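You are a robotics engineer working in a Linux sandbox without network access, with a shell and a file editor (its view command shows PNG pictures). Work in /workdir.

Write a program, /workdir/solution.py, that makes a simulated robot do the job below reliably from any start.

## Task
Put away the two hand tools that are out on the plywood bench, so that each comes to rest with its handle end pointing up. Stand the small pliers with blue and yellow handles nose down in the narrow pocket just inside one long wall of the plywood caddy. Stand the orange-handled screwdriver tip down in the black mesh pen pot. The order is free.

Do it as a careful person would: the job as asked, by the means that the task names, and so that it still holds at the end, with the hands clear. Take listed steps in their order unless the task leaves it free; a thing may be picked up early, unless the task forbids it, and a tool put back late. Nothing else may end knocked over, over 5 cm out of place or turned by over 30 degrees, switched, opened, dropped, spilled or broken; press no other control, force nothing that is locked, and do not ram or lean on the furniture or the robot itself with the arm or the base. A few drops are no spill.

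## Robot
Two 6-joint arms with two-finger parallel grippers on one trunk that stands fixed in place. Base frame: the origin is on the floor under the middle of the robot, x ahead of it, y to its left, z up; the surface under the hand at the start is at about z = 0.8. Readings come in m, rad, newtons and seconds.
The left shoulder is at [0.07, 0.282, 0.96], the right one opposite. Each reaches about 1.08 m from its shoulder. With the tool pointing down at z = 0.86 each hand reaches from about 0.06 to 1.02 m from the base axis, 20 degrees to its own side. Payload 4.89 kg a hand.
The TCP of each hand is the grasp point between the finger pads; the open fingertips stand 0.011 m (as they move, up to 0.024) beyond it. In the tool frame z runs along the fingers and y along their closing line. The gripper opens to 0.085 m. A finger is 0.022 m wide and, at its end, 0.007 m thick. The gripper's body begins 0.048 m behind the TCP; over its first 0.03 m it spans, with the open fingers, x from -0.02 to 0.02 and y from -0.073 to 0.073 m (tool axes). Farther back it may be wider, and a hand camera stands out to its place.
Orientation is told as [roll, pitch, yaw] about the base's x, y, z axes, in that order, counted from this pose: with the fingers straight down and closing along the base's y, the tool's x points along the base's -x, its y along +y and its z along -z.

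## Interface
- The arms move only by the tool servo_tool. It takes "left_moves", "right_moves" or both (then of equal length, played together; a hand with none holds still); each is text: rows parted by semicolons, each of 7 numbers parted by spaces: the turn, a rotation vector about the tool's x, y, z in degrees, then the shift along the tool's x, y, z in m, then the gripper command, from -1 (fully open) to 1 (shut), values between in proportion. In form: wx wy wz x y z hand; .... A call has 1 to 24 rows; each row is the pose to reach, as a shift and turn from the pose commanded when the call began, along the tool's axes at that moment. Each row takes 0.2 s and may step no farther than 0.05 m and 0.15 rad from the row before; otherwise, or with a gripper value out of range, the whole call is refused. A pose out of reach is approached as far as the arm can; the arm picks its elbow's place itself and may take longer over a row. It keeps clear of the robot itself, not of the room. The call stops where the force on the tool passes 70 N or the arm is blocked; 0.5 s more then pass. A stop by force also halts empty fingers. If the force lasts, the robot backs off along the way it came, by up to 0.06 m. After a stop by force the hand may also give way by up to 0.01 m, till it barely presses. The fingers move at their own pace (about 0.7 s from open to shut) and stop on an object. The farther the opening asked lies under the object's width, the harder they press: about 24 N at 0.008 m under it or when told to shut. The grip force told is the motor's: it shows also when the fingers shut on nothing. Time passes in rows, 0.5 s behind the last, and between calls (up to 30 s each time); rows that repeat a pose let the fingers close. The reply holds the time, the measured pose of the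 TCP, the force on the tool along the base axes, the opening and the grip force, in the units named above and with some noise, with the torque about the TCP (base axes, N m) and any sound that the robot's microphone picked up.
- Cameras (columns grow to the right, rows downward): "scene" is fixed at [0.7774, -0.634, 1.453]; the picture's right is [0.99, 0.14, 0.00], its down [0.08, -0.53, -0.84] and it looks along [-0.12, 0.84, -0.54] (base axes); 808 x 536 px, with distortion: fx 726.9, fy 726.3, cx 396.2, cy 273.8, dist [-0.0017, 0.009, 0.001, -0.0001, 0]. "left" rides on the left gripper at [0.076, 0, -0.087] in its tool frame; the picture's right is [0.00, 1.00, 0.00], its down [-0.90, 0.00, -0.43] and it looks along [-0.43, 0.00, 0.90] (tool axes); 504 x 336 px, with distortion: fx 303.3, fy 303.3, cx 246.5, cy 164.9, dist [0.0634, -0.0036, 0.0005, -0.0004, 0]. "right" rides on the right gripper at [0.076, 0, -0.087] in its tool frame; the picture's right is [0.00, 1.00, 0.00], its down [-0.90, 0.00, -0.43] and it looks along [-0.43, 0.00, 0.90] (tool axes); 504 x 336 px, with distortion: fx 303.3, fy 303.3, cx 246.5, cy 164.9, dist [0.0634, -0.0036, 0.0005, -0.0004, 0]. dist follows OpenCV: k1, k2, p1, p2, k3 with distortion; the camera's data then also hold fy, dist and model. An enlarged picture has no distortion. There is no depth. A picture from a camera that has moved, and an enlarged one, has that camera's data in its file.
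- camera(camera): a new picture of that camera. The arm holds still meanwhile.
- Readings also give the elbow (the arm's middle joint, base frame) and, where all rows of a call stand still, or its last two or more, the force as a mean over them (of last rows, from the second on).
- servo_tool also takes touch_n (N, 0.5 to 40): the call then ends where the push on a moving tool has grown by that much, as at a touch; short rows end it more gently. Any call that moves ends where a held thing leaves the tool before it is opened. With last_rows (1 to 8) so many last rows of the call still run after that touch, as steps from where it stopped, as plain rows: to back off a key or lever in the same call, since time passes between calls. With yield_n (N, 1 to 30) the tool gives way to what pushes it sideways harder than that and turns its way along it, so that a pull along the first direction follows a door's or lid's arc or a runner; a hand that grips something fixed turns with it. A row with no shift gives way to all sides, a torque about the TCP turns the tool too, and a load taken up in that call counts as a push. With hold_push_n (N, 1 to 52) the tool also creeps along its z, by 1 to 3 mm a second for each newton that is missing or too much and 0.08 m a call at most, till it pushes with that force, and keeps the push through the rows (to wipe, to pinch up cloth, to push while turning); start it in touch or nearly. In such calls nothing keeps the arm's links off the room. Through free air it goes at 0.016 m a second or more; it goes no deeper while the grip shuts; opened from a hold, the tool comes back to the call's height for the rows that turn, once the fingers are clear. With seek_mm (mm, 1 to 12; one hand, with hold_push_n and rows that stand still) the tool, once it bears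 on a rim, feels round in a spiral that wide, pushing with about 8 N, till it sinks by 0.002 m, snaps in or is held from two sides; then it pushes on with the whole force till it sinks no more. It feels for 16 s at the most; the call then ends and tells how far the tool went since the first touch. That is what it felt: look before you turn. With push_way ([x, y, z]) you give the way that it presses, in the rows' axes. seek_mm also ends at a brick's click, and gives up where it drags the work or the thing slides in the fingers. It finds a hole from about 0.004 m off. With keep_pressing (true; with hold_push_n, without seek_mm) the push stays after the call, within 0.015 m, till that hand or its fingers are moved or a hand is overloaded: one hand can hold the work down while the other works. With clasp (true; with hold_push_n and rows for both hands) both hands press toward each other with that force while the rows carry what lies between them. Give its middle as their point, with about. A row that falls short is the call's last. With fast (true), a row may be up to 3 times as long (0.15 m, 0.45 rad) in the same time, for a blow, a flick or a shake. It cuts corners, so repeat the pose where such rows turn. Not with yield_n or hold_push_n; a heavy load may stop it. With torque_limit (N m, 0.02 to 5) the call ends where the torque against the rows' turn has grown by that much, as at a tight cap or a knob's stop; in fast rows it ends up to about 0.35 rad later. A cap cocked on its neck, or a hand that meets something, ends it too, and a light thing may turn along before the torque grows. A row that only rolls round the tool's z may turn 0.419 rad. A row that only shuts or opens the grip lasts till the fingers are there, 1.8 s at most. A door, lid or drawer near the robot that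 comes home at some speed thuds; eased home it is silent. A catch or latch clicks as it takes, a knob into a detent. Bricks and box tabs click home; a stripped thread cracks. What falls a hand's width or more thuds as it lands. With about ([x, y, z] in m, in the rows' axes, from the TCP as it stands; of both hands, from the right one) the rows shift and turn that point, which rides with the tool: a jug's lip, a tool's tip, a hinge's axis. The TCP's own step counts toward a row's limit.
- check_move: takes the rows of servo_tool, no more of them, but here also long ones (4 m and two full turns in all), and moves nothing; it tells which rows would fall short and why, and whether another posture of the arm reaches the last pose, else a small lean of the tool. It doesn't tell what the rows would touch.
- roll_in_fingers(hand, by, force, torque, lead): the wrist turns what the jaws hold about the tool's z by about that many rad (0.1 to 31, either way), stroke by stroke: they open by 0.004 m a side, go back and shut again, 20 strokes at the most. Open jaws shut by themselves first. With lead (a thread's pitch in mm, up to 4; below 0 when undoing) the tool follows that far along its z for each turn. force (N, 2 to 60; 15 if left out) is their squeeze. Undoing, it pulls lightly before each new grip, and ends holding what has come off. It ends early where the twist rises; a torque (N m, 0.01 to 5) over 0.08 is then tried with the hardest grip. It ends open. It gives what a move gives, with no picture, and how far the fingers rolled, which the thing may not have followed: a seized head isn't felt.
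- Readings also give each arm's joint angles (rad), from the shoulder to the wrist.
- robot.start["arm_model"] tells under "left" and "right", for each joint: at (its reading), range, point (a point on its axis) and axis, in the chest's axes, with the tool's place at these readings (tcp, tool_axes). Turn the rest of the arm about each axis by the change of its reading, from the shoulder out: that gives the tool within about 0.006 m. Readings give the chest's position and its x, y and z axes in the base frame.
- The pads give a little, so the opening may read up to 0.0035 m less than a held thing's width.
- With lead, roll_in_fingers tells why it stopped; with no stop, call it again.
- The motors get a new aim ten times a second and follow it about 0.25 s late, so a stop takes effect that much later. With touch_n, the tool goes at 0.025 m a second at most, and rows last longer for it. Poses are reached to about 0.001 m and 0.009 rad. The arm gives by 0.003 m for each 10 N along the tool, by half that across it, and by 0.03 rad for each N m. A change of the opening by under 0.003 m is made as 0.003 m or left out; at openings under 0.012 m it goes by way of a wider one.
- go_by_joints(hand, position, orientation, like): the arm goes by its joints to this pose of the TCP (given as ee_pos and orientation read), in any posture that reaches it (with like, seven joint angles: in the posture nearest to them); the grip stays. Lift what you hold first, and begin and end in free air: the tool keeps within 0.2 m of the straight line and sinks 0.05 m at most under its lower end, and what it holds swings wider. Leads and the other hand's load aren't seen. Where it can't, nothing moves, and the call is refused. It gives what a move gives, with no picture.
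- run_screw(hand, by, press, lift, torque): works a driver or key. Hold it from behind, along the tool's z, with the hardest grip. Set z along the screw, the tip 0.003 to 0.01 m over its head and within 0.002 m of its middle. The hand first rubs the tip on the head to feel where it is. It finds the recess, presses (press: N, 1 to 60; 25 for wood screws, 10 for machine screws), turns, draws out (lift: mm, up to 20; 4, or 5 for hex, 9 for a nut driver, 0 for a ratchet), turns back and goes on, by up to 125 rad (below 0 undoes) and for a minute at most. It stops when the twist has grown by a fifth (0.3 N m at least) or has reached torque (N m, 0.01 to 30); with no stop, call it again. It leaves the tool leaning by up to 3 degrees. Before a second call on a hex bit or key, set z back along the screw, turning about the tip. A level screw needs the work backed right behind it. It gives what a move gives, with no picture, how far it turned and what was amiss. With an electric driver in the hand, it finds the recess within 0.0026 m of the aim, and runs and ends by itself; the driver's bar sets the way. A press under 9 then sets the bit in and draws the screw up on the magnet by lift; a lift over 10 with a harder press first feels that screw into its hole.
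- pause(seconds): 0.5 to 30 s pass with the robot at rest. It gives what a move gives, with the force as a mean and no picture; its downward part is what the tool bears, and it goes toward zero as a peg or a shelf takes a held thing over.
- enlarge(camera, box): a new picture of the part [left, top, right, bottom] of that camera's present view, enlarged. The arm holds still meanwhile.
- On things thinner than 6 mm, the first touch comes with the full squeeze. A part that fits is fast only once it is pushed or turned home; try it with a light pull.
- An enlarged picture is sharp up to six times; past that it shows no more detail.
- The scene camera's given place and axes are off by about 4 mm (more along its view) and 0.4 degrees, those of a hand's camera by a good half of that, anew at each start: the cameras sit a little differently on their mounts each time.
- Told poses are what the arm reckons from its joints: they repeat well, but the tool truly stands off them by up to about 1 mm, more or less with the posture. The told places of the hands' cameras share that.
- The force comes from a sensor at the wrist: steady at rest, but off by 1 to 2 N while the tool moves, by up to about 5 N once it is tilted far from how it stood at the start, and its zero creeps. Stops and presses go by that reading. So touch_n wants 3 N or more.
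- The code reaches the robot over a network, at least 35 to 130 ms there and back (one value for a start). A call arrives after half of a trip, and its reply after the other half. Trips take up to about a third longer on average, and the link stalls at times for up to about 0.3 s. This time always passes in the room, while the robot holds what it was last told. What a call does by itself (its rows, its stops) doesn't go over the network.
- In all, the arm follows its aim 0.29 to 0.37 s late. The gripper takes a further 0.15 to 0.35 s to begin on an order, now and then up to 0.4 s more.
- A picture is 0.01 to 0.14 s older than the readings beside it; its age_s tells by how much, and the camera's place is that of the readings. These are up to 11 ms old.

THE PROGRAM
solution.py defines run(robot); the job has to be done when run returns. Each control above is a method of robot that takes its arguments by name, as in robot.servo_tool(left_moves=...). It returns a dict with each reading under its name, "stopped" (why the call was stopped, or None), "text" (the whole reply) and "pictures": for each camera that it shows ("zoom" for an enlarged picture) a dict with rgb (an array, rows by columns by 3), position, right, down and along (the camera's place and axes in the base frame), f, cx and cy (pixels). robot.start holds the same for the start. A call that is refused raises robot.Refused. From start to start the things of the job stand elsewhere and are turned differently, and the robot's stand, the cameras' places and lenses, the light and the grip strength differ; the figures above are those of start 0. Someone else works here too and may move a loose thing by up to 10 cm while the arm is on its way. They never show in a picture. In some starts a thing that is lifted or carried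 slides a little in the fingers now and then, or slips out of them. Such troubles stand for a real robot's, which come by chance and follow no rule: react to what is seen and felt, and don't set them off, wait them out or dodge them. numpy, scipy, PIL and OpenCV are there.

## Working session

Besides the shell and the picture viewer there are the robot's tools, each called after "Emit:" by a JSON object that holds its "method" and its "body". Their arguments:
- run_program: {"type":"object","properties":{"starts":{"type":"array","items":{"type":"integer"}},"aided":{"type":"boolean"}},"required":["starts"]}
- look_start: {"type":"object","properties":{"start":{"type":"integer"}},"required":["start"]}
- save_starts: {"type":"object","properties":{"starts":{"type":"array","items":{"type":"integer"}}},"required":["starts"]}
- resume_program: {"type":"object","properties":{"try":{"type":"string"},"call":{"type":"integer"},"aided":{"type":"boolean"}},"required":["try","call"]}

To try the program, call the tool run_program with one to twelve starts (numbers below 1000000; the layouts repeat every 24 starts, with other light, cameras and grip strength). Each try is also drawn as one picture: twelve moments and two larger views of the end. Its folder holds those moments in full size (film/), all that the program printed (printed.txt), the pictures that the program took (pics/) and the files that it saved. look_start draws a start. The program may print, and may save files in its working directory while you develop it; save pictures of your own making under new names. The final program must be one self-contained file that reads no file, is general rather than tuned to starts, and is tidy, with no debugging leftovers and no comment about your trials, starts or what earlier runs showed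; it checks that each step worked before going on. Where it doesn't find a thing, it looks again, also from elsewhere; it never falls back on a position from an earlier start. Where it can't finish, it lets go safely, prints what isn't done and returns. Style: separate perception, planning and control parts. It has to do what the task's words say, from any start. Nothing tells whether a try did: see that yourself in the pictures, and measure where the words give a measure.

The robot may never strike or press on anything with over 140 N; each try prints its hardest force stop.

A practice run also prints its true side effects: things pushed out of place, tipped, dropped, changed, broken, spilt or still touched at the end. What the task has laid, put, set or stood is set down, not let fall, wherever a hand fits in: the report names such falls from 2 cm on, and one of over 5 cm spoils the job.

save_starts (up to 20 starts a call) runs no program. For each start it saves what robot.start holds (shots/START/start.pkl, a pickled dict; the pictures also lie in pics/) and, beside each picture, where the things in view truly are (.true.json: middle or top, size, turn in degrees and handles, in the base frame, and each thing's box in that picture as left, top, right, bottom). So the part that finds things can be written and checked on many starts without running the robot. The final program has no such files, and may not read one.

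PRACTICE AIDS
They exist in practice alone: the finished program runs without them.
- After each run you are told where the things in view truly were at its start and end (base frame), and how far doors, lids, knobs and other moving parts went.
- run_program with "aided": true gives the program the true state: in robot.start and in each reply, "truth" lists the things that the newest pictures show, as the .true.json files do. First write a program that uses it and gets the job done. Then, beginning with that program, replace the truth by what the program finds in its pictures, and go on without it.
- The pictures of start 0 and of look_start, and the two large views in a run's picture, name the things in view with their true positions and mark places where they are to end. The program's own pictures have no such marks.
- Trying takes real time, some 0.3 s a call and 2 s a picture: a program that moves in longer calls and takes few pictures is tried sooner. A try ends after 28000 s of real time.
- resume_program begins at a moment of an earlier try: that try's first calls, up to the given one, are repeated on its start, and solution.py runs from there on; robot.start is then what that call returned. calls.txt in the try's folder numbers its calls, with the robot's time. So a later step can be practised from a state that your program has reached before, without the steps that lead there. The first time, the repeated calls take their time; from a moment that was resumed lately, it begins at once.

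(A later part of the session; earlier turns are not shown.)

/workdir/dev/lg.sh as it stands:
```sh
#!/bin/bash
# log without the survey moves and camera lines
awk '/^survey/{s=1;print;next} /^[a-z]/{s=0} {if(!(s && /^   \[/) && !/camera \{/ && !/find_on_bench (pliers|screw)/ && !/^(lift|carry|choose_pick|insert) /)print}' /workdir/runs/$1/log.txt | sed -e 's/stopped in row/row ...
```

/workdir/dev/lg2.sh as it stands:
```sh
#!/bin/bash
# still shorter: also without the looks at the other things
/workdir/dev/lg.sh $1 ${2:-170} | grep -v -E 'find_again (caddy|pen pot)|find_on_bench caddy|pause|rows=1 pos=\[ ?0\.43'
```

```bash
cd /workdir && cat > dev/check.py <<'E'
import pickle,sys,glob,re,numpy as np,os
for d in sorted(sum((glob.glob(f'/workdir/runs/{a}*') for a in sys.argv[1:]),[])):
    R=pickle.load(open(d+'/rec.pkl','rb'));T={};lean=[];pots=[]
    for n,k,r in R:
        t=r.get('truth')
        if t:
            new={x['name']:x for x in (t['things'] if isinstance(t,dict) else t)};T.update(new)
            if 'pen pot' in new: pots.append(new['pen pot']['centre'][:2])
        lean+=re.findall(r'leant on something, up to (\d+)',r.get('text',''))
    s=T['cross screwdriver'];c=np.array(s['centre']);a=np.array(s['handles'][0])-c;a/=np.linalg.norm(a);tip=c-0.102*a;p=np.array(T['pen pot']['centre'])
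    pl=T['small pliers'];o=np.array(pl['centre'])-T['front pocket of the caddy']['top']
    rt=np.linalg.norm((tip-p)[:2]);L=np.degrees(np.arccos(a[2]))
    ok=rt<0.036 and L<25 and tip[2]<0.812 and abs(o[0])<0.006 and abs(o[1])<0.016 and o[2]<0.06 and abs(pl['tilt'])<15
    log=open(d+'/log.txt').read();sb=[m[:22] for m in re.findall(r'SETBACK in (?:take|insert|survey|lower|release): (.*)',log) if 'left the tool' not in m]
    print(os.path.basename(d)[-11:],'OK ' if ok and not lean else 'BAD',f"sd tip {rt*1000:.0f} lean {L:.0f} | pl {np.round(o*1000).astype(int)} tilt {pl['tilt']} | pot {np.linalg.norm(np.subtract(pots[-1],pots[0]))*1000:.0f} | leant {lean} slips {log.count('stop=stopped in row') and len(re.findall('stop=.*left the tool',log))}",sb,'TRACEBACK' if 'Traceback' in log else '')
E
python dev/check.py 018 019
```

```text
018_start59 BAD sd tip 6 lean 15 | pl [-1 -7 57] tilt 6 | pot 4 | leant ['73', '96', '16', '76', '82', '9', '79', '59', '12', '57', '22', '57', '9', '27', '6', '10'] slips 0 ['the screwdriver is not', 'the left arm ran into ', 'the left arm ran into ', "the left hand's move e", 'the left arm ran into ', 'the left arm ran into ', 'the left arm ran into '] 
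018_start60 OK  sd tip 5 lean 15 | pl [-2 11 55] tilt 6 | pot 12 | leant [] slips 2 [] 
018_start61 OK  sd tip 26 lean 7 | pl [ 1 -6 57] tilt 5 | pot 11 | leant [] slips 0 ['the screwdriver is not'] 
018_start62 OK  sd tip 7 lean 16 | pl [-1 11 55] tilt 6 | pot 9 | leant [] slips 0 [] 
018_start63 OK  sd tip 11 lean 12 | pl [ 0 -6 57] tilt 6 | pot 26 | leant [] slips 0 ['the screwdriver is not'] 
018_start64 OK  sd tip 7 lean 15 | pl [ 1 11 55] tilt 6 | pot 12 | leant [] slips 0 [] 
018_start65 OK  sd tip 6 lean 15 | pl [ 1 -7 57] tilt 6 | pot 4 | leant [] slips 0 [] 
018_start66 OK  sd tip 3 lean 16 | pl [ 0 12 56] tilt 5 | pot 5 | leant [] slips 2 ['no clear way to carry ', 'no clear way to carry ', 'the screwdriver is not'] 
018_start67 OK  sd tip 14 lean 16 | pl [ 1 11 55] tilt 6 | pot 2 | leant [] slips 0 [] 
018_start68 OK  sd tip 22 lean 9 | pl [ 0 12 56] tilt 6 | pot 16 | leant [] slips 1 [] 
018_start69 OK  sd tip 3 lean 15 | pl [-1 -6 57] tilt 5 | pot 8 | leant [] slips 1 [] 
018_start70 BAD sd tip 78 lean 18 | pl [ 2 -6 57] tilt 5 | pot 8 | leant [] slips 3 ['the pliers is not wher'] 
019_start70 OK  sd tip 1 lean 17 | pl [ 2 -6 57] tilt 5 | pot 9 | leant [] slips 0 [] 
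```

Emit:
{"method": "run_program", "body": {"starts": [71,72,73,74,75,76,77,78,79,80,81,82], "aided": true}}

```text
start 71: the program ran to its end; ended at 186 s after 94 calls; force stops 0; side effects: none; picture: runs/020_start71/film.png
truly, at the start (base frame, m): small pliers middle [0.514, 0.044, 0.856], turned 28.0 degrees; front pocket of the caddy top [0.967, 0.018, 0.804], turned -90.0 degrees; cross screwdriver middle [0.708, 0.128, 0.815], turned 3.0 degrees; pen pot middle [0.746, -0.019, 0.849], turned 52.0 degrees; laptop lid middle [0.604, -0.337, 0.813], turned to -0.0 degrees (shut 0.0, open 125.0); laptop middle [0.604, -0.337, 0.805], turned -90.0 degrees; pliers handle middle [0.494, 0.033, 0.872], turned to 0.0 degrees (shut 0.0, open 28.0)
truly, at the end (base frame, m): small pliers middle [0.968, 0.012, 0.861], turned -90.0 degrees; front pocket of the caddy top [0.967, 0.018, 0.804], turned -90.0 degrees; cross screwdriver middle [0.765, 0.013, 0.905], turned -115.0 degrees; pen pot middle [0.749, -0.013, 0.849], turned 52.0 degrees; laptop lid middle [0.604, -0.337, 0.813], turned to -0.0 degrees (shut 0.0, open 125.0); laptop middle [0.604, -0.337, 0.805], turned -90.0 degrees
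truly, parts that move: laptop lid turns from 0 (shut) to 125 (open) degrees: -0 at the start, -0 to -0 on the way, -0 at the end; pliers handle turns from 0 (shut) to 28 (open) degrees: 0 at the start, 0 to 0 on the way, 0 at the end
Done: the pliers in the caddy.
Done: the screwdriver in the pen pot.

start 72: the program ran to its end; ended at 165 s after 85 calls; force stops 0; side effects: none; picture: runs/020_start72/film.png
truly, at the start (base frame, m): small pliers middle [0.79, 0.05, 0.856], turned -95.0 degrees; front pocket of the caddy top [0.967, 0.068, 0.804], turned -90.0 degrees; cross screwdriver middle [0.616, 0.2, 0.815], turned -178.0 degrees; pen pot middle [0.866, -0.002, 0.849], turned -77.0 degrees; sponge middle [0.71, 0.33, 0.816]; glue stick middle [0.91, 0.35, 0.848], turned -90.0 degrees; pliers handle middle [0.792, 0.072, 0.872], turned to 0.0 degrees (shut 0.0, open 28.0); used print sheet middle [0.768, 0.525, 0.801], turned -90.0 degrees; laptop lid middle [0.604, -0.287, 0.813], turned to -0.0 degrees (shut 0.0, open 125.0); laptop middle [0.604, -0.287, 0.805], turned -90.0 degrees; beaker of water middle [0.95, 0.435, 0.847], turned -90.0 degrees
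truly, at the end (base frame, m): small pliers middle [0.968, 0.062, 0.861], turned -90.0 degrees; front pocket of the caddy top [0.967, 0.068, 0.804], turned -90.0 degrees; cross screwdriver middle [0.903, 0.005, 0.905], turned -159.0 degrees; pen pot middle [0.872, -0.001, 0.849], turned -79.0 degrees; laptop lid middle [0.604, -0.287, 0.813], turned to -0.0 degrees (shut 0.0, open 125.0); laptop middle [0.604, -0.287, 0.805], turned -90.0 degrees
truly, parts that move: pliers handle turns from 0 (shut) to 28 (open) degrees: 0 at the start, 0 to 0 on the way, 0 at the end; laptop lid turns from 0 (shut) to 125 (open) degrees: -0 at the start, -0 to -0 on the way, -0 at the end
Done: the pliers in the caddy.
Done: the screwdriver in the pen pot.

start 73: the program ran to its end; ended at 206 s after 105 calls; force stops 0; side effects: none; picture: runs/020_start73/film.png
truly, at the start (base frame, m): small pliers middle [0.853, -0.092, 0.856], turned -11.0 degrees; front pocket of the caddy top [1.017, 0.068, 0.804], turned -90.0 degrees; cross screwdriver middle [0.904, 0.272, 0.815], turned -93.0 degrees; pen pot middle [0.752, -0.015, 0.849], turned 33.0 degrees; laptop lid middle [0.654, -0.286, 0.813], turned to -0.0 degrees (shut 0.0, open 125.0); laptop middle [0.654, -0.286, 0.805], turned -90.0 degrees; pliers handle middle [0.831, -0.088, 0.872], turned to 0.0 degrees (shut 0.0, open 28.0); sponge middle [0.76, 0.33, 0.816]
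truly, at the end (base frame, m): small pliers middle [1.018, 0.079, 0.859], turned 89.0 degrees; front pocket of the caddy top [1.017, 0.068, 0.804], turned -90.0 degrees; cross screwdriver middle [0.793, -0.006, 0.905], turned -168.0 degrees; pen pot middle [0.764, -0.013, 0.849], turned 36.0 degrees
truly, parts that move: laptop lid turns from 0 (shut) to 125 (open) degrees: -0 at the start, -0 to -0 on the way, -0 at the end; pliers handle turns from 0 (shut) to 28 (open) degrees: 0 at the start, 0 to 0 on the way, 0 at the end
the screwdriver is not where it was seen before
Done: the pliers in the caddy.
Done: the screwdriver in the pen pot.

start 74: the program ran to its end; ended at 386 s after 200 calls; force stops 0; side effects: none; picture: runs/020_start74/film.png
truly, at the start (base frame, m): small pliers middle [0.689, -0.119, 0.856], turned 101.0 degrees; front pocket of the caddy top [0.917, 0.018, 0.804], turned -90.0 degrees; cross screwdriver middle [0.745, 0.036, 0.815], turned 63.0 degrees; pen pot middle [0.791, -0.134, 0.849], turned 97.0 degrees; sponge middle [0.66, 0.28, 0.816]; pliers handle middle [0.694, -0.141, 0.872], turned to 0.0 degrees (shut 0.0, open 28.0); laptop lid middle [0.554, -0.337, 0.813], turned to -0.0 degrees (shut 0.0, open 125.0); glue stick middle [0.86, 0.3, 0.848], turned -90.0 degrees; laptop middle [0.554, -0.337, 0.805], turned -90.0 degrees; used print sheet middle [0.718, 0.475, 0.801], turned -90.0 degrees; beaker of water middle [0.9, 0.385, 0.847], turned -90.0 degrees
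truly, at the end (base frame, m): small pliers middle [0.917, 0.012, 0.861], turned -90.0 degrees; front pocket of the caddy top [0.917, 0.018, 0.804], turned -90.0 degrees; cross screwdriver middle [0.818, -0.174, 0.905], turned 96.0 degrees; pen pot middle [0.797, -0.146, 0.849], turned 91.0 degrees; laptop lid middle [0.554, -0.337, 0.813], turned to -0.0 degrees (shut 0.0, open 125.0); laptop middle [0.554, -0.337, 0.805], turned -90.0 degrees
truly, parts that move: pliers handle turns from 0 (shut) to 28 (open) degrees: 0 at the start, 0 to 0 on the way, 0 at the end; laptop lid turns from 0 (shut) to 125 (open) degrees: -0 at the start, -0 to -0 on the way, -0 at the end
the left hand's move ended early: stopped in row 6 (left hand): the held thing left the tool; the commanded pose is now the measured one
the left hand's move ended early: stopped in row 6 (left hand): the held thing left the tool; the commanded pose is now the measured one
the right hand's move ended early: stopped in row 13 (right hand): the held thing left the tool; the commanded pose is now the measured one
Done: the pliers in the caddy.
Done: the screwdriver in the pen pot.

start 75: the program ran to its end; ended at 370 s after 181 calls; force stops 0; side effects: none; picture: runs/020_start75/film.png
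truly, at the start (base frame, m): small pliers middle [0.52, -0.036, 0.856], turned 57.0 degrees; front pocket of the caddy top [0.917, 0.068, 0.804], turned -90.0 degrees; cross screwdriver middle [0.779, 0.221, 0.815], turned -10.0 degrees; pen pot middle [0.607, 0.049, 0.849], turned -157.0 degrees; pliers handle middle [0.508, -0.054, 0.872], turned to 0.0 degrees (shut 0.0, open 28.0); laptop lid middle [0.554, -0.286, 0.813], turned to -0.0 degrees (shut 0.0, open 125.0); laptop middle [0.554, -0.286, 0.805], turned -90.0 degrees; sponge middle [0.66, 0.33, 0.816]
truly, at the end (base frame, m): small pliers middle [0.915, 0.079, 0.859], turned 90.0 degrees; front pocket of the caddy top [0.917, 0.068, 0.804], turned -90.0 degrees; cross screwdriver middle [0.631, 0.088, 0.905], turned -110.0 degrees; pen pot middle [0.609, 0.063, 0.849], turned -156.0 degrees; laptop lid middle [0.554, -0.286, 0.813], turned to -0.0 degrees (shut 0.0, open 125.0); laptop middle [0.554, -0.286, 0.805], turned -90.0 degrees
truly, parts that move: pliers handle turns from 0 (shut) to 28 (open) degrees: 0 at the start, 0 to 0 on the way, 0 at the end; laptop lid turns from 0 (shut) to 125 (open) degrees: -0 at the start, -0 to -0 on the way, -0 at the end
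the screwdriver is not where it was seen before
the right hand's move ended early: stopped in row 6 (right hand): the held thing left the tool; the commanded pose is now the measured one
Done: the pliers in the caddy.
Done: the screwdriver in the pen pot.

start 76: the program ran to its end; ended at 294 s after 152 calls; force stops 0; side effects: none; picture: runs/020_start76/film.png
truly, at the start (base frame, m): small pliers middle [0.457, 0.075, 0.856], turned 153.0 degrees; front pocket of the caddy top [0.917, 0.018, 0.804], turned -90.0 degrees; cross screwdriver middle [0.823, 0.035, 0.815], turned 81.0 degrees; pen pot middle [0.728, -0.112, 0.849], turned 100.0 degrees; pliers handle middle [0.477, 0.065, 0.872], turned to 0.0 degrees (shut 0.0, open 28.0); laptop lid middle [0.554, -0.337, 0.813], turned to -0.0 degrees (shut 0.0, open 125.0); laptop middle [0.554, -0.337, 0.805], turned -90.0 degrees; sponge middle [0.66, 0.28, 0.816]
truly, at the end (base frame, m): small pliers middle [0.919, 0.029, 0.86], turned 90.0 degrees; front pocket of the caddy top [0.917, 0.017, 0.804], turned -90.0 degrees; cross screwdriver middle [0.739, -0.146, 0.905], turned 108.0 degrees; pen pot middle [0.729, -0.117, 0.849], turned 102.0 degrees; laptop lid middle [0.554, -0.337, 0.813], turned to -0.0 degrees (shut 0.0, open 125.0); laptop middle [0.554, -0.337, 0.805], turned -90.0 degrees
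truly, parts that move: pliers handle turns from 0 (shut) to 28 (open) degrees: 0 at the start, 0 to 0 on the way, 0 at the end; laptop lid turns from 0 (shut) to 125 (open) degrees: -0 at the start, -0 to -0 on the way, -0 at the end
the screwdriver is no longer held as it was gripped
Done: the pliers in the caddy.
Done: the screwdriver in the pen pot.

start 77: the program ran to its end; ended at 712 s after 351 calls; force stops 0; side effects: none; picture: runs/020_start77/film.png
truly, at the start (base frame, m): small pliers middle [0.679, -0.187, 0.856], turned -57.0 degrees; front pocket of the caddy top [1.017, -0.032, 0.804], turned -90.0 degrees; cross screwdriver middle [0.826, -0.01, 0.815], turned 145.0 degrees; pen pot middle [0.914, -0.151, 0.849], turned -73.0 degrees; pliers handle middle [0.667, -0.168, 0.872], turned to 0.0 degrees (shut 0.0, open 28.0); laptop lid middle [0.654, -0.387, 0.813], turned to -0.0 degrees (shut 0.0, open 125.0); laptop middle [0.654, -0.387, 0.805], turned -90.0 degrees
truly, at the end (base frame, m): small pliers middle [1.017, -0.038, 0.861], turned -90.0 degrees; front pocket of the caddy top [1.017, -0.032, 0.804], turned -90.0 degrees; cross screwdriver middle [0.951, -0.164, 0.904], turned 146.0 degrees; pen pot middle [0.915, -0.152, 0.849], turned -73.0 degrees
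truly, parts that move: pliers handle turns from 0 (shut) to 28 (open) degrees: 0 at the start, 0 to 0 on the way, 0 at the end; laptop lid turns from 0 (shut) to 125 (open) degrees: -0 at the start, -0 to -0 on the way, -0 at the end
no clear way to carry the pliers
the pliers is not where it was seen before
the right hand's move ended early: stopped in row 6 (right hand): the held thing left the tool; the commanded pose is now the measured one
the right hand's move ended early: stopped in row 6 (right hand): the held thing left the tool; the commanded pose is now the measured one
the left hand's move ended early: stopped in row 6 (left hand): the held thing left the tool; the commanded pose is now the measured one
the right hand's move ended early: it fell short of its goal
Done: the pliers in the caddy.
Done: the screwdriver in the pen pot.

start 78: the program ran to its end; ended at 169 s after 85 calls; force stops 0; side effects: none; picture: runs/020_start78/film.png
truly, at the start (base frame, m): small pliers middle [0.774, -0.062, 0.856], turned 134.0 degrees; front pocket of the caddy top [0.917, 0.018, 0.804], turned -90.0 degrees; cross screwdriver middle [0.564, 0.064, 0.815], turned 12.0 degrees; pen pot middle [0.825, 0.045, 0.849], turned 73.0 degrees; sponge middle [0.66, 0.28, 0.816]; laptop lid middle [0.554, -0.337, 0.813], turned to -0.0 degrees (shut 0.0, open 125.0); laptop middle [0.554, -0.337, 0.805], turned -90.0 degrees; pliers handle middle [0.79, -0.078, 0.872], turned to 0.0 degrees (shut 0.0, open 28.0); glue stick middle [0.86, 0.3, 0.848], turned -90.0 degrees
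truly, at the end (base frame, m): small pliers middle [0.918, 0.029, 0.859], turned 90.0 degrees; front pocket of the caddy top [0.917, 0.018, 0.804], turned -90.0 degrees; cross screwdriver middle [0.851, 0.017, 0.905], turned 132.0 degrees; pen pot middle [0.829, 0.04, 0.849], turned 73.0 degrees; laptop lid middle [0.554, -0.337, 0.813], turned to -0.0 degrees (shut 0.0, open 125.0); laptop middle [0.554, -0.337, 0.805], turned -90.0 degrees
truly, parts that move: laptop lid turns from 0 (shut) to 125 (open) degrees: -0 at the start, -0 to -0 on the way, -0 at the end; pliers handle turns from 0 (shut) to 28 (open) degrees: 0 at the start, 0 to 0 on the way, 0 at the end
Done: the pliers in the caddy.
Done: the screwdriver in the pen pot.

start 79: the program ran to its end; ended at 204 s after 102 calls; force stops 0; side effects: none; picture: runs/020_start79/film.png
truly, at the start (base frame, m): small pliers middle [0.645, -0.101, 0.856], turned -138.0 degrees; front pocket of the caddy top [0.967, -0.032, 0.804], turned -90.0 degrees; cross screwdriver middle [0.648, -0.038, 0.815], turned 3.0 degrees; pen pot middle [0.81, -0.201, 0.849], turned -109.0 degrees; pliers handle middle [0.662, -0.086, 0.872], turned to 0.0 degrees (shut 0.0, open 28.0); sponge middle [0.71, 0.23, 0.816]; laptop lid middle [0.604, -0.387, 0.813], turned to -0.0 degrees (shut 0.0, open 125.0); laptop middle [0.604, -0.387, 0.805], turned -90.0 degrees
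truly, at the end (base frame, m): small pliers middle [0.967, -0.038, 0.861], turned -91.0 degrees; front pocket of the caddy top [0.967, -0.032, 0.804], turned -90.0 degrees; cross screwdriver middle [0.831, -0.235, 0.906], turned 120.0 degrees; pen pot middle [0.815, -0.209, 0.849], turned -110.0 degrees; laptop lid middle [0.604, -0.387, 0.813], turned to -0.0 degrees (shut 0.0, open 125.0); laptop middle [0.604, -0.387, 0.805], turned -90.0 degrees
truly, parts that move: pliers handle turns from 0 (shut) to 28 (open) degrees: 0 at the start, 0 to 0 on the way, 0 at the end; laptop lid turns from 0 (shut) to 125 (open) degrees: -0 at the start, -0 to -0 on the way, -0 at the end
the screwdriver is not where it was seen before
Done: the pliers in the caddy.
Done: the screwdriver in the pen pot.

start 80: the program ran to its end; ended at 282 s after 140 calls; force stops 0; side effects: none; picture: runs/020_start80/film.png
truly, at the start (base frame, m): small pliers middle [0.549, 0.009, 0.856], turned -65.0 degrees; front pocket of the caddy top [0.917, 0.018, 0.804], turned -90.0 degrees; cross screwdriver middle [0.538, 0.201, 0.815], turned 7.0 degrees; pen pot middle [0.835, -0.085, 0.849], turned 173.0 degrees; sponge middle [0.66, 0.28, 0.816]; full white filament spool middle [0.92, 0.37, 1.273], turned -90.0 degrees; glue stick middle [0.86, 0.3, 0.848], turned -90.0 degrees; laptop lid middle [0.554, -0.337, 0.813], turned to -0.0 degrees (shut 0.0, open 125.0); pliers handle middle [0.539, 0.029, 0.872], turned to 0.0 degrees (shut 0.0, open 28.0); used print sheet middle [0.718, 0.475, 0.801], turned -90.0 degrees; laptop middle [0.554, -0.337, 0.805], turned -90.0 degrees; beaker of water middle [0.9, 0.385, 0.847], turned -90.0 degrees;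 spray cleaner trigger middle [0.943, 0.56, 1.025], turned to -0.0 degrees (shut 0.0, open 20.0); red filament spool middle [0.92, 0.59, 1.273], turned -90.0 degrees
truly, at the end (base frame, m): small pliers middle [0.917, 0.011, 0.861], turned -90.0 degrees; front pocket of the caddy top [0.917, 0.018, 0.804], turned -90.0 degrees; cross screwdriver middle [0.859, -0.111, 0.905], turned 130.0 degrees; pen pot middle [0.839, -0.088, 0.849], turned 169.0 degrees; laptop lid middle [0.554, -0.337, 0.813], turned to -0.0 degrees (shut 0.0, open 125.0); laptop middle [0.554, -0.337, 0.805], turned -90.0 degrees
truly, parts that move: laptop lid turns from 0 (shut) to 125 (open) degrees: -0 at the start, -0 to -0 on the way, -0 at the end; pliers handle turns from 0 (shut) to 28 (open) degrees: 0 at the start, 0 to 0 on the way, 0 at the end; spray cleaner trigger turns from 0 (shut) to 20 (open) degrees: -0 at the start, -0 to -0 on the way, -0 at the end
the screwdriver is not where it was seen before
the right hand's move ended early: stopped in row 6 (right hand): the held thing left the tool; the commanded pose is now the measured one
Done: the pliers in the caddy.
Done: the screwdriver in the pen pot.

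start 81: the program ran to its end; ended at 164 s after 85 calls; force stops 0; side effects: none; picture: runs/020_start81/film.png
truly, at the start (base frame, m): small pliers middle [0.561, 0.011, 0.856], turned -100.0 degrees; front pocket of the caddy top [0.917, 0.018, 0.804], turned -90.0 degrees; cross screwdriver middle [0.782, 0.087, 0.815], turned -78.0 degrees; pen pot middle [0.528, -0.072, 0.849], turned -169.0 degrees; sponge middle [0.66, 0.28, 0.816]; pliers handle middle [0.565, 0.033, 0.872], turned to 0.0 degrees (shut 0.0, open 28.0); laptop lid middle [0.554, -0.336, 0.813], turned to -0.0 degrees (shut 0.0, open 125.0); laptop middle [0.554, -0.336, 0.805], turned -90.0 degrees; used print sheet middle [0.718, 0.475, 0.801], turned -90.0 degrees; glue stick middle [0.86, 0.3, 0.848], turned -90.0 degrees
truly, at the end (base frame, m): small pliers middle [0.918, 0.03, 0.86], turned 90.0 degrees; front pocket of the caddy top [0.917, 0.018, 0.804], turned -90.0 degrees; cross screwdriver middle [0.564, -0.072, 0.905], turned 175.0 degrees; pen pot middle [0.534, -0.071, 0.849], turned -171.0 degrees; laptop lid middle [0.554, -0.336, 0.813], turned to -0.0 degrees (shut 0.0, open 125.0); laptop middle [0.554, -0.336, 0.805], turned -90.0 degrees
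truly, parts that move: pliers handle turns from 0 (shut) to 28 (open) degrees: 0 at the start, 0 to 0 on the way, 0 at the end; laptop lid turns from 0 (shut) to 125 (open) degrees: -0 at the start, -0 to -0 on the way, -0 at the end
Done: the pliers in the caddy.
Done: the screwdriver in the pen pot.

start 82: the program ran to its end; ended at 171 s after 89 calls; force stops 0; side effects: none; picture: runs/020_start82/film.png
truly, at the start (base frame, m): small pliers middle [0.693, -0.024, 0.856], turned -168.0 degrees; front pocket of the caddy top [0.967, 0.018, 0.804], turned -90.0 degrees; cross screwdriver middle [0.712, 0.118, 0.815], turned 28.0 degrees; pen pot middle [0.698, -0.11, 0.849], turned 5.0 degrees; sponge middle [0.71, 0.28, 0.816]; laptop lid middle [0.604, -0.337, 0.813], turned to -0.0 degrees (shut 0.0, open 125.0); laptop middle [0.604, -0.337, 0.805], turned -90.0 degrees; pliers handle middle [0.715, -0.019, 0.872], turned to 0.0 degrees (shut 0.0, open 28.0); glue stick middle [0.91, 0.3, 0.848], turned -90.0 degrees; used print sheet middle [0.768, 0.475, 0.801], turned -90.0 degrees
truly, at the end (base frame, m): small pliers middle [0.968, 0.011, 0.861], turned -90.0 degrees; front pocket of the caddy top [0.967, 0.018, 0.804], turned -90.0 degrees; cross screwdriver middle [0.718, -0.138, 0.905], turned 115.0 degrees; pen pot middle [0.7, -0.113, 0.849], turned 3.0 degrees; laptop lid middle [0.604, -0.337, 0.813], turned to -0.0 degrees (shut 0.0, open 125.0); laptop middle [0.604, -0.337, 0.805], turned -90.0 degrees
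truly, parts that move: laptop lid turns from 0 (shut) to 125 (open) degrees: -0 at the start, -0 to -0 on the way, -0 at the end; pliers handle turns from 0 (shut) to 28 (open) degrees: 0 at the start, 0 to 0 on the way, 0 at the end
Done: the pliers in the caddy.
Done: the screwdriver in the pen pot.
```

```bash
cd /workdir && python dev/check.py 020; dev/lg2.sh 020_start77 130 | grep -E '^(take|recover|lower|survey)| pick|SETBACK|find_tool' | grep -v 'SETBACK in \(lift\|carry\)' | awk '/find_tool/{if($2=="pliers:")p=$0; else s=$0; next} /^survey/{next} /^take/{print ($3=="pliers"?p:s)} {print}' | cut -c1-125 | grep -v '^recover'
```

```text
020_start71 OK  sd tip 5 lean 16 | pl [ 1 -6 57] tilt 6 | pot 7 | leant [] slips 0 [] 
020_start72 OK  sd tip 8 lean 14 | pl [ 1 -6 57] tilt 5 | pot 6 | leant [] slips 0 [] 
020_start73 OK  sd tip 3 lean 16 | pl [ 1 11 55] tilt 6 | pot 12 | leant [] slips 0 ['the screwdriver is not'] 
020_start74 OK  sd tip 20 lean 12 | pl [ 0 -6 57] tilt 4 | pot 13 | leant [] slips 3 [] 
020_start75 OK  sd tip 15 lean 14 | pl [-2 11 55] tilt 6 | pot 14 | leant [] slips 1 ['the screwdriver is not'] 
020_start76 OK  sd tip 1 lean 17 | pl [ 2 12 56] tilt 5 | pot 5 | leant [] slips 0 ['the screwdriver is no '] 
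020_start77 OK  sd tip 25 lean 8 | pl [ 0 -6 57] tilt 5 | pot 1 | leant [] slips 3 ['no clear way to carry ', 'the pliers is not wher', "the right hand's move "] 
020_start78 OK  sd tip 8 lean 14 | pl [ 1 11 55] tilt 6 | pot 6 | leant [] slips 0 [] 
020_start79 OK  sd tip 6 lean 14 | pl [ 0 -6 57] tilt 6 | pot 9 | leant [] slips 0 ['the screwdriver is not'] 
020_start80 OK  sd tip 4 lean 15 | pl [ 0 -7 57] tilt 7 | pot 5 | leant [] slips 1 ['the screwdriver is not'] 
020_start81 OK  sd tip 3 lean 15 | pl [ 1 12 56] tilt 5 | pot 6 | leant [] slips 0 [] 
020_start82 OK  sd tip 6 lean 17 | pl [ 1 -7 57] tilt 7 | pot 4 | leant [] slips 0 [] 
 pick left cost=3.24 pen=0.16 open=0.073 w=0.048 grip=[-0.009 -0. 0.1027] z[ 0.719 -0. -0.695] y[ 0. -1. 0.] (1.1s)
 find_tool pliers: sup=0.69 ext=1.60 [ 0.6724 -0.1781 0.8 ] z[-0. -0. 1.] y[-0.541 0.841 -0. ] (2.4s)
take [] pliers
 SETBACK in insert: no clear way to carry the pliers
lower ['left']
 pick left cost=2.97 pen=0.25 open=0.073 w=0.048 grip=[-0.0194 -0. 0.0895] z[ 0.891 -0. -0.454] y[ 0. -1. 0.]
 find_tool pliers: sup=0.72 ext=1.85 [0.6923 0.0453 0.8045] z[-0.894 0.448 0.017] y[-0.449 -0.894 -0. ] (1.2s)
take [] pliers
 SETBACK in take: the pliers is not where it was seen before
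 pick right cost=3.81 pen=0.75 open=0.073 w=0.048 grip=[-0.019 -0. 0.0916] z[ 0.799 -0. -0.602] y[ 0. -1. 0.]
 find_tool pliers: sup=0.79 ext=1.50 [0.5817 0.1784 0.8045] z[-0.406 -0.914 0.017] y[ 0.914 -0.406 0. ] (1.1s)
take [] pliers
 SETBACK in take: the right hand's move ended early: row 6: the held thing left the tool
 pick left cost=3.85 pen=0.25 open=0.073 w=0.048 grip=[-0.0194 -0. 0.0895] z[ 0.891 -0. -0.454] y[ 0. -1. 0.]
 find_tool pliers: sup=0.79 ext=1.56 [0.5921 0.1691 0.8045] z[-0.494 -0.869 0.017] y[ 0.87 -0.494 0. ] (1.2s)
take [] pliers
 pick right cost=3.60 pen=1.27 open=0.058 w=0.033 grip=[-0.0115 -0. 0.141 ] z[ 0.996 -0. -0.087] y[ 0. -1. 0.] (1.1s)
 find_tool screwdriver: sup=0.69 ext=2.40 [0.7401 0.0525 0.8155] z[ 0.811 -0.584 0. ] y[ 0.584 0.811 -0. ] (1.6s)
take [] screwdriver
 SETBACK in insert: the right hand's move ended early: row 6: the held thing left the tool
 no pick
 pick left cost=4.26 pen=3.43 open=0.058 w=0.033 grip=[-0.0127 0. 0.1366] z[0.966 0. 0.259] y[ 0. 1. -0.] (5.0s)
 find_tool screwdriver: sup=0.69 ext=2.25 [0.7951 0.0395 0.8155] z[ 0.975 -0.221 0. ] y[0.221 0.975 0. ] (1.6s)
take [] screwdriver
 SETBACK in take: the left hand's move ended early: row 6: the held thing left the tool
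 no pick
 pick left cost=5.28 pen=3.13 open=0.058 w=0.033 grip=[-0.0127 0. 0.1516] z[0.966 0. 0.259] y[ 0. 1. -0.] (5.0s)
 find_tool screwdriver: sup=0.70 ext=2.25 [0.7958 0.0404 0.8155] z[ 0.978 -0.209 0. ] y[0.209 0.978 0. ] (2.0s)
take [] screwdriver
lower ['left']
 pick right cost=1.38 pen=0.30 open=0.058 w=0.033 grip=[-0.0131 -0. 0.1611] z[ 0.906 -0. -0.423] y[ 0. -1. 0.] (2.6s)
 find_tool screwdriver: sup=0.81 ext=2.45 [0.6838 0.0872 0.8155] z[-0.501 -0.866 0. ] y[ 0.866 -0.501 -0. ] (1.5s)
take [] screwdriver
 pick right cost=1.32 pen=0.30 open=0.058 w=0.033 grip=[-0.0101 -0. 0.1597] z[ 0.906 -0. -0.423] y[ 0. -1. 0.] (6.3s)
 find_tool screwdriver: sup=0.77 ext=2.06 [ 0.8762 -0.1489 0.8248] z[ 0.691 -0.046 0.722] y[ 0.34 0.901 -0.268] (2.0s)
take [] screwdriver
 SETBACK in take: the right hand's move ended early: it fell short of its goal
lower ['right']
 pick right cost=1.37 pen=0.30 open=0.058 w=0.033 grip=[-0.0131 -0. 0.1611] z[ 0.906 -0. -0.423] y[ 0. -1. 0.] (2.6s)
 find_tool screwdriver: sup=0.80 ext=2.41 [0.8226 0.0923 0.8155] z[-0.448 -0.894 0. ] y[ 0.894 -0.448 -0. ] (1.2s)
take [] screwdriver
```

```bash
cd /workdir && ls && cat build.sh && wc -l src/*.py && cat src/a_geometry.py
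```

```text
__pycache__
build.sh
dev
pics
runs
shots
solution.py
src
src_v1
src_v2
src_v3
start0
#!/bin/bash
cd /workdir
cat src/a_geometry.py src/b_perception.py src/c_planning.py src/d_control.py > solution.py
if [ "$1" != final ]; then cat dev/wrap.py >> solution.py; fi
python -m py_compile solution.py && echo built
  207 src/a_geometry.py
  427 src/b_perception.py
  446 src/c_planning.py
  343 src/d_control.py
 1423 total
"""Put the pliers into the caddy's narrow pocket and the screwdriver into the pen pot.

The file has four parts: shared geometry and the things' shapes, perception, planning and control.
Poses are 4 x 4 matrices in the base frame; lengths are in m and angles in rad.
"""
import contextlib
import copy
import itertools
from dataclasses import dataclass, replace

import cv2
import numpy as np
from scipy import ndimage
from scipy.optimize import least_squares
from scipy.spatial import cKDTree
from scipy.spatial.transform import Rotation

# ======================================================================================
# Geometry and shapes
# ======================================================================================

X, Y, Z = np.eye(3)
DEG = np.pi / 180
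BENCH_Z = 0.8
HANDS = ("left", "right")
TOOL_DOWN = np.diag([-1.0, 1.0, -1.0])


def unit(v):
    v = np.asarray(v, float)
    return v / np.maximum(np.linalg.norm(v, axis=-1, keepdims=True), 1e-12)


def dot(a, b):
    return np.sum(a * b, axis=-1)


def make_pose(rotation=np.eye(3), place=np.zeros(3)):
    rotation, place = np.asarray(rotation, float), np.asarray(place, float)
    pose = np.zeros(np.broadcast_shapes(rotation.shape[:-2], place.shape[:-1]) + (4, 4))
    pose[..., :3, :3], pose[..., :3, 3], pose[..., 3, 3] = rotation, place, 1
    return pose


def rotation_of(vector):
    vector = np.asarray(vector, float)
    return Rotation.from_rotvec(vector.reshape(-1, 3)).as_matrix().reshape(vector.shape + (3,))


def rotation_vector(pose):
    return Rotation.from_matrix(pose[..., :3, :3]).as_rotvec()


def shift(vector):
    return make_pose(place=vector)


def turn(axis, angle):
    return make_pose(rotation_of(np.asarray(angle, float)[..., None] * axis))


def inverse(pose):
    return np.linalg.inv(pose)


def transform(pose, points):
    """Points (M, 3) under one pose or under a stack of poses."""
    return points @ np.swapaxes(pose[..., :3, :3], -1, -2) + pose[..., None, :3, 3]


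def gap_between(a, b):
    """Distance and angle between two poses."""
    step = inverse(a) @ b
    return np.linalg.norm(step[..., :3, 3], axis=-1), np.linalg.norm(rotation_vector(step), axis=-1)


def between(a, b, share):
    """The poses these shares of the way from a to b."""
    share = np.asarray(share, float)[..., None]
    turned = a[:3, :3] @ rotation_of(share * rotation_vector(inverse(a) @ b))
    return make_pose(turned, (1 - share) * a[:3, 3] + share * b[:3, 3])


def displacement(spheres, a, b):
    """How far any of the spheres moves from one pose to the other."""
    return np.linalg.norm(transform(a, spheres[:, :3]) - transform(b, spheres[:, :3]), axis=1).max()


def signed_angle(a, b, axis):
    return np.arctan2(dot(np.cross(a, b), axis), dot(a, b) - dot(a, axis) * dot(b, axis))


def along(points, spacing):
    """Rows spread along a polyline whose first three columns are places."""
    points = np.asarray(points, float)
    length = np.r_[0, np.cumsum(np.linalg.norm(np.diff(points[:, :3], axis=0), axis=1))]
    stops = np.linspace(0, length[-1], max(2, int(np.ceil(length[-1] / spacing)) + 1))
    return np.stack([np.interp(stops, length, column) for column in points.T], axis=1)


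def circle(radius, z, count):
    angle = np.arange(count) * 2 * np.pi / count
    return np.c_[radius * np.cos(angle), radius * np.sin(angle), np.full(count, z)]


def lattice(*axes):
    return np.stack(np.meshgrid(*axes, indexing="ij"), axis=-1).reshape(-1, len(axes))


# A tool's frame has its origin at the working end and z toward the handle end; the pliers open
# along y. Tools are made of round parts: (colour, rows of x, y, z, radius).
PLIERS_PARTS = [("dark", [(0, 0, 0.002, 0.0035), (0, 0, 0.036, 0.0055)])] + [
    part for s in (-1, 1) for part in (
        ("dark", [(0, s * 0.0042, 0.0425, 0.003), (0, s * 0.0092, 0.0515, 0.003)]),
        ("yellow", [(0, s * 0.0105, 0.0525, 0.006), (0, s * 0.0158, 0.0665, 0.006),
                    (0, s * 0.0178, 0.078, 0.006), (0, s * 0.0179, 0.0905, 0.006)]),
        ("blue", [(0, s * 0.0178, 0.0905, 0.0058), (0, s * 0.0155, 0.1125, 0.0057)]))]
SCREWDRIVER_PARTS = [
    ("dark", [(0, 0, 0.002, 0.0027), (0, 0, 0.014, 0.0027)]),
    ("other", [(0, 0, 0.014, 0.003), (0, 0, 0.104, 0.003)]),
    ("orange", [(0, 0, 0.105, 0.0098), (0, 0, 0.111, 0.0118), (0, 0, 0.127, 0.011)]),
    ("dark", [(0, 0, 0.128, 0.011), (0, 0, 0.15, 0.0165), (0, 0, 0.186, 0.0165)]),
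    ("orange", [(0, 0, 0.187, 0.0165), (0, 0, 0.199, 0.015), (0, 0, 0.203, 0.0097)])]

# The pot's origin is the middle of its foot.
POT_RADIUS, POT_INNER_RADIUS, POT_HEIGHT, POT_FLOOR = 0.040, 0.033, 0.098, 0.006

# The caddy's origin is on the bench under the middle of the narrow pocket, with x toward the far
# long wall. A coiled lead stands on edge in the slot beside the pocket.
CADDY_HEIGHT, CADDY_FLOOR, CADDY_PLY = 0.066, 0.004, 0.0036
CADDY_X, CADDY_Y = (-0.0116, 0.1254), (-0.118, 0.182)
POCKET_HALF = (0.008, 0.025)
CADDY_DIVIDERS_Y = (-0.0485, -0.0268, 0.0268)
LEAD_CENTRE, LEAD_RADIUS, LEAD_THICKNESS = (0.056, -0.038, 0.066), 0.0555, 0.012


HAND_CAMERA = make_pose(np.c_[Y, unit([-0.9026, 0, -0.4304]), unit([-0.4304, 0, 0.9026])], [0.076, 0, -0.087])


def spheres_of(parts, spacing=0.004):
    """Rows of x, y, z, radius that fill round parts."""
    return np.vstack([along(rows, spacing) for _, rows in parts])


def with_radius(points, radius):
    return np.c_[points, np.full(len(points), radius)]


def pot_spheres():
    wall = [circle(POT_RADIUS - 0.002, z, 48) for z in np.linspace(0.002, POT_HEIGHT - 0.002, 20)]
    return with_radius(np.vstack(wall), 0.002)


def caddy_spheres():
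    (front, back), (right, left) = CADDY_X, CADDY_Y
    outline = along([(front, right, 0), (front, left, 0), (back, left, 0), (back, right, 0), (front, right, 0)], 0.004)
    walls = [outline + z * Z for z in np.linspace(0, CADDY_HEIGHT, 12)]
    lid = lattice(np.arange(front, back, 0.005), np.arange(right, left, 0.005), [CADDY_HEIGHT])
    return with_radius(np.vstack(walls + [lid]), 0.0)


def lead_spheres():
    return with_radius(circle(LEAD_RADIUS, 0, 90)[:, [0, 2, 1]] + LEAD_CENTRE, LEAD_THICKNESS / 2)


def moved_spheres(pose, spheres):
    return np.c_[transform(pose, spheres[:, :3]), spheres[:, 3]]


def swollen(spheres, margin):
    return spheres + [0, 0, 0, margin]


def read_pose(readings, hand):
    rotation = Rotation.from_euler("xyz", readings[hand + "_orientation"]).as_matrix() @ TOOL_DOWN
    return make_pose(rotation, readings[hand + "_ee_pos"])


@dataclass(eq=False)
class Thing:
    name: str
    spheres: np.ndarray


@dataclass(eq=False)
class Tool(Thing):
    home: Thing
    length: float
    width: float        # across the place where it is gripped
    depth: float        # how far the fingertips may reach under its middle as it lies
    play: float         # how far it may be out of line as it goes into its home
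    release: float      # by how much the fingers open to let go of it
    lying: np.ndarray   # its pose flat on the bench: working end at the origin, x downward
    thin_parts: list    # rows of x, y, z, width


def lying_pose(height, slope):
    return shift(height * Z) @ turn(Y, np.pi / 2 - slope)


POT = Thing("pen pot", pot_spheres())
CADDY = Thing("caddy", np.vstack([caddy_spheres(), lead_spheres()]))
PLIERS = Tool("pliers", spheres_of(PLIERS_PARTS), CADDY, 0.113, 0.0478, 0.0048, 0.002, 0.008, lying_pose(0.0045, 1 * DEG),
              [(0, 0, 0.026, 0.01), (0, -0.018, 0.086, 0.012), (0, 0.018, 0.086, 0.012)])
SCREWDRIVER = Tool("screwdriver", spheres_of(SCREWDRIVER_PARTS), POT, 0.204, 0.033, 0.0125, 0.007, 0.016, lying_pose(0.0155, 0),
                   [(0, 0, z, 0.006) for z in (0.03, 0.055, 0.08)])
TOOLS = (PLIERS, SCREWDRIVER)
```

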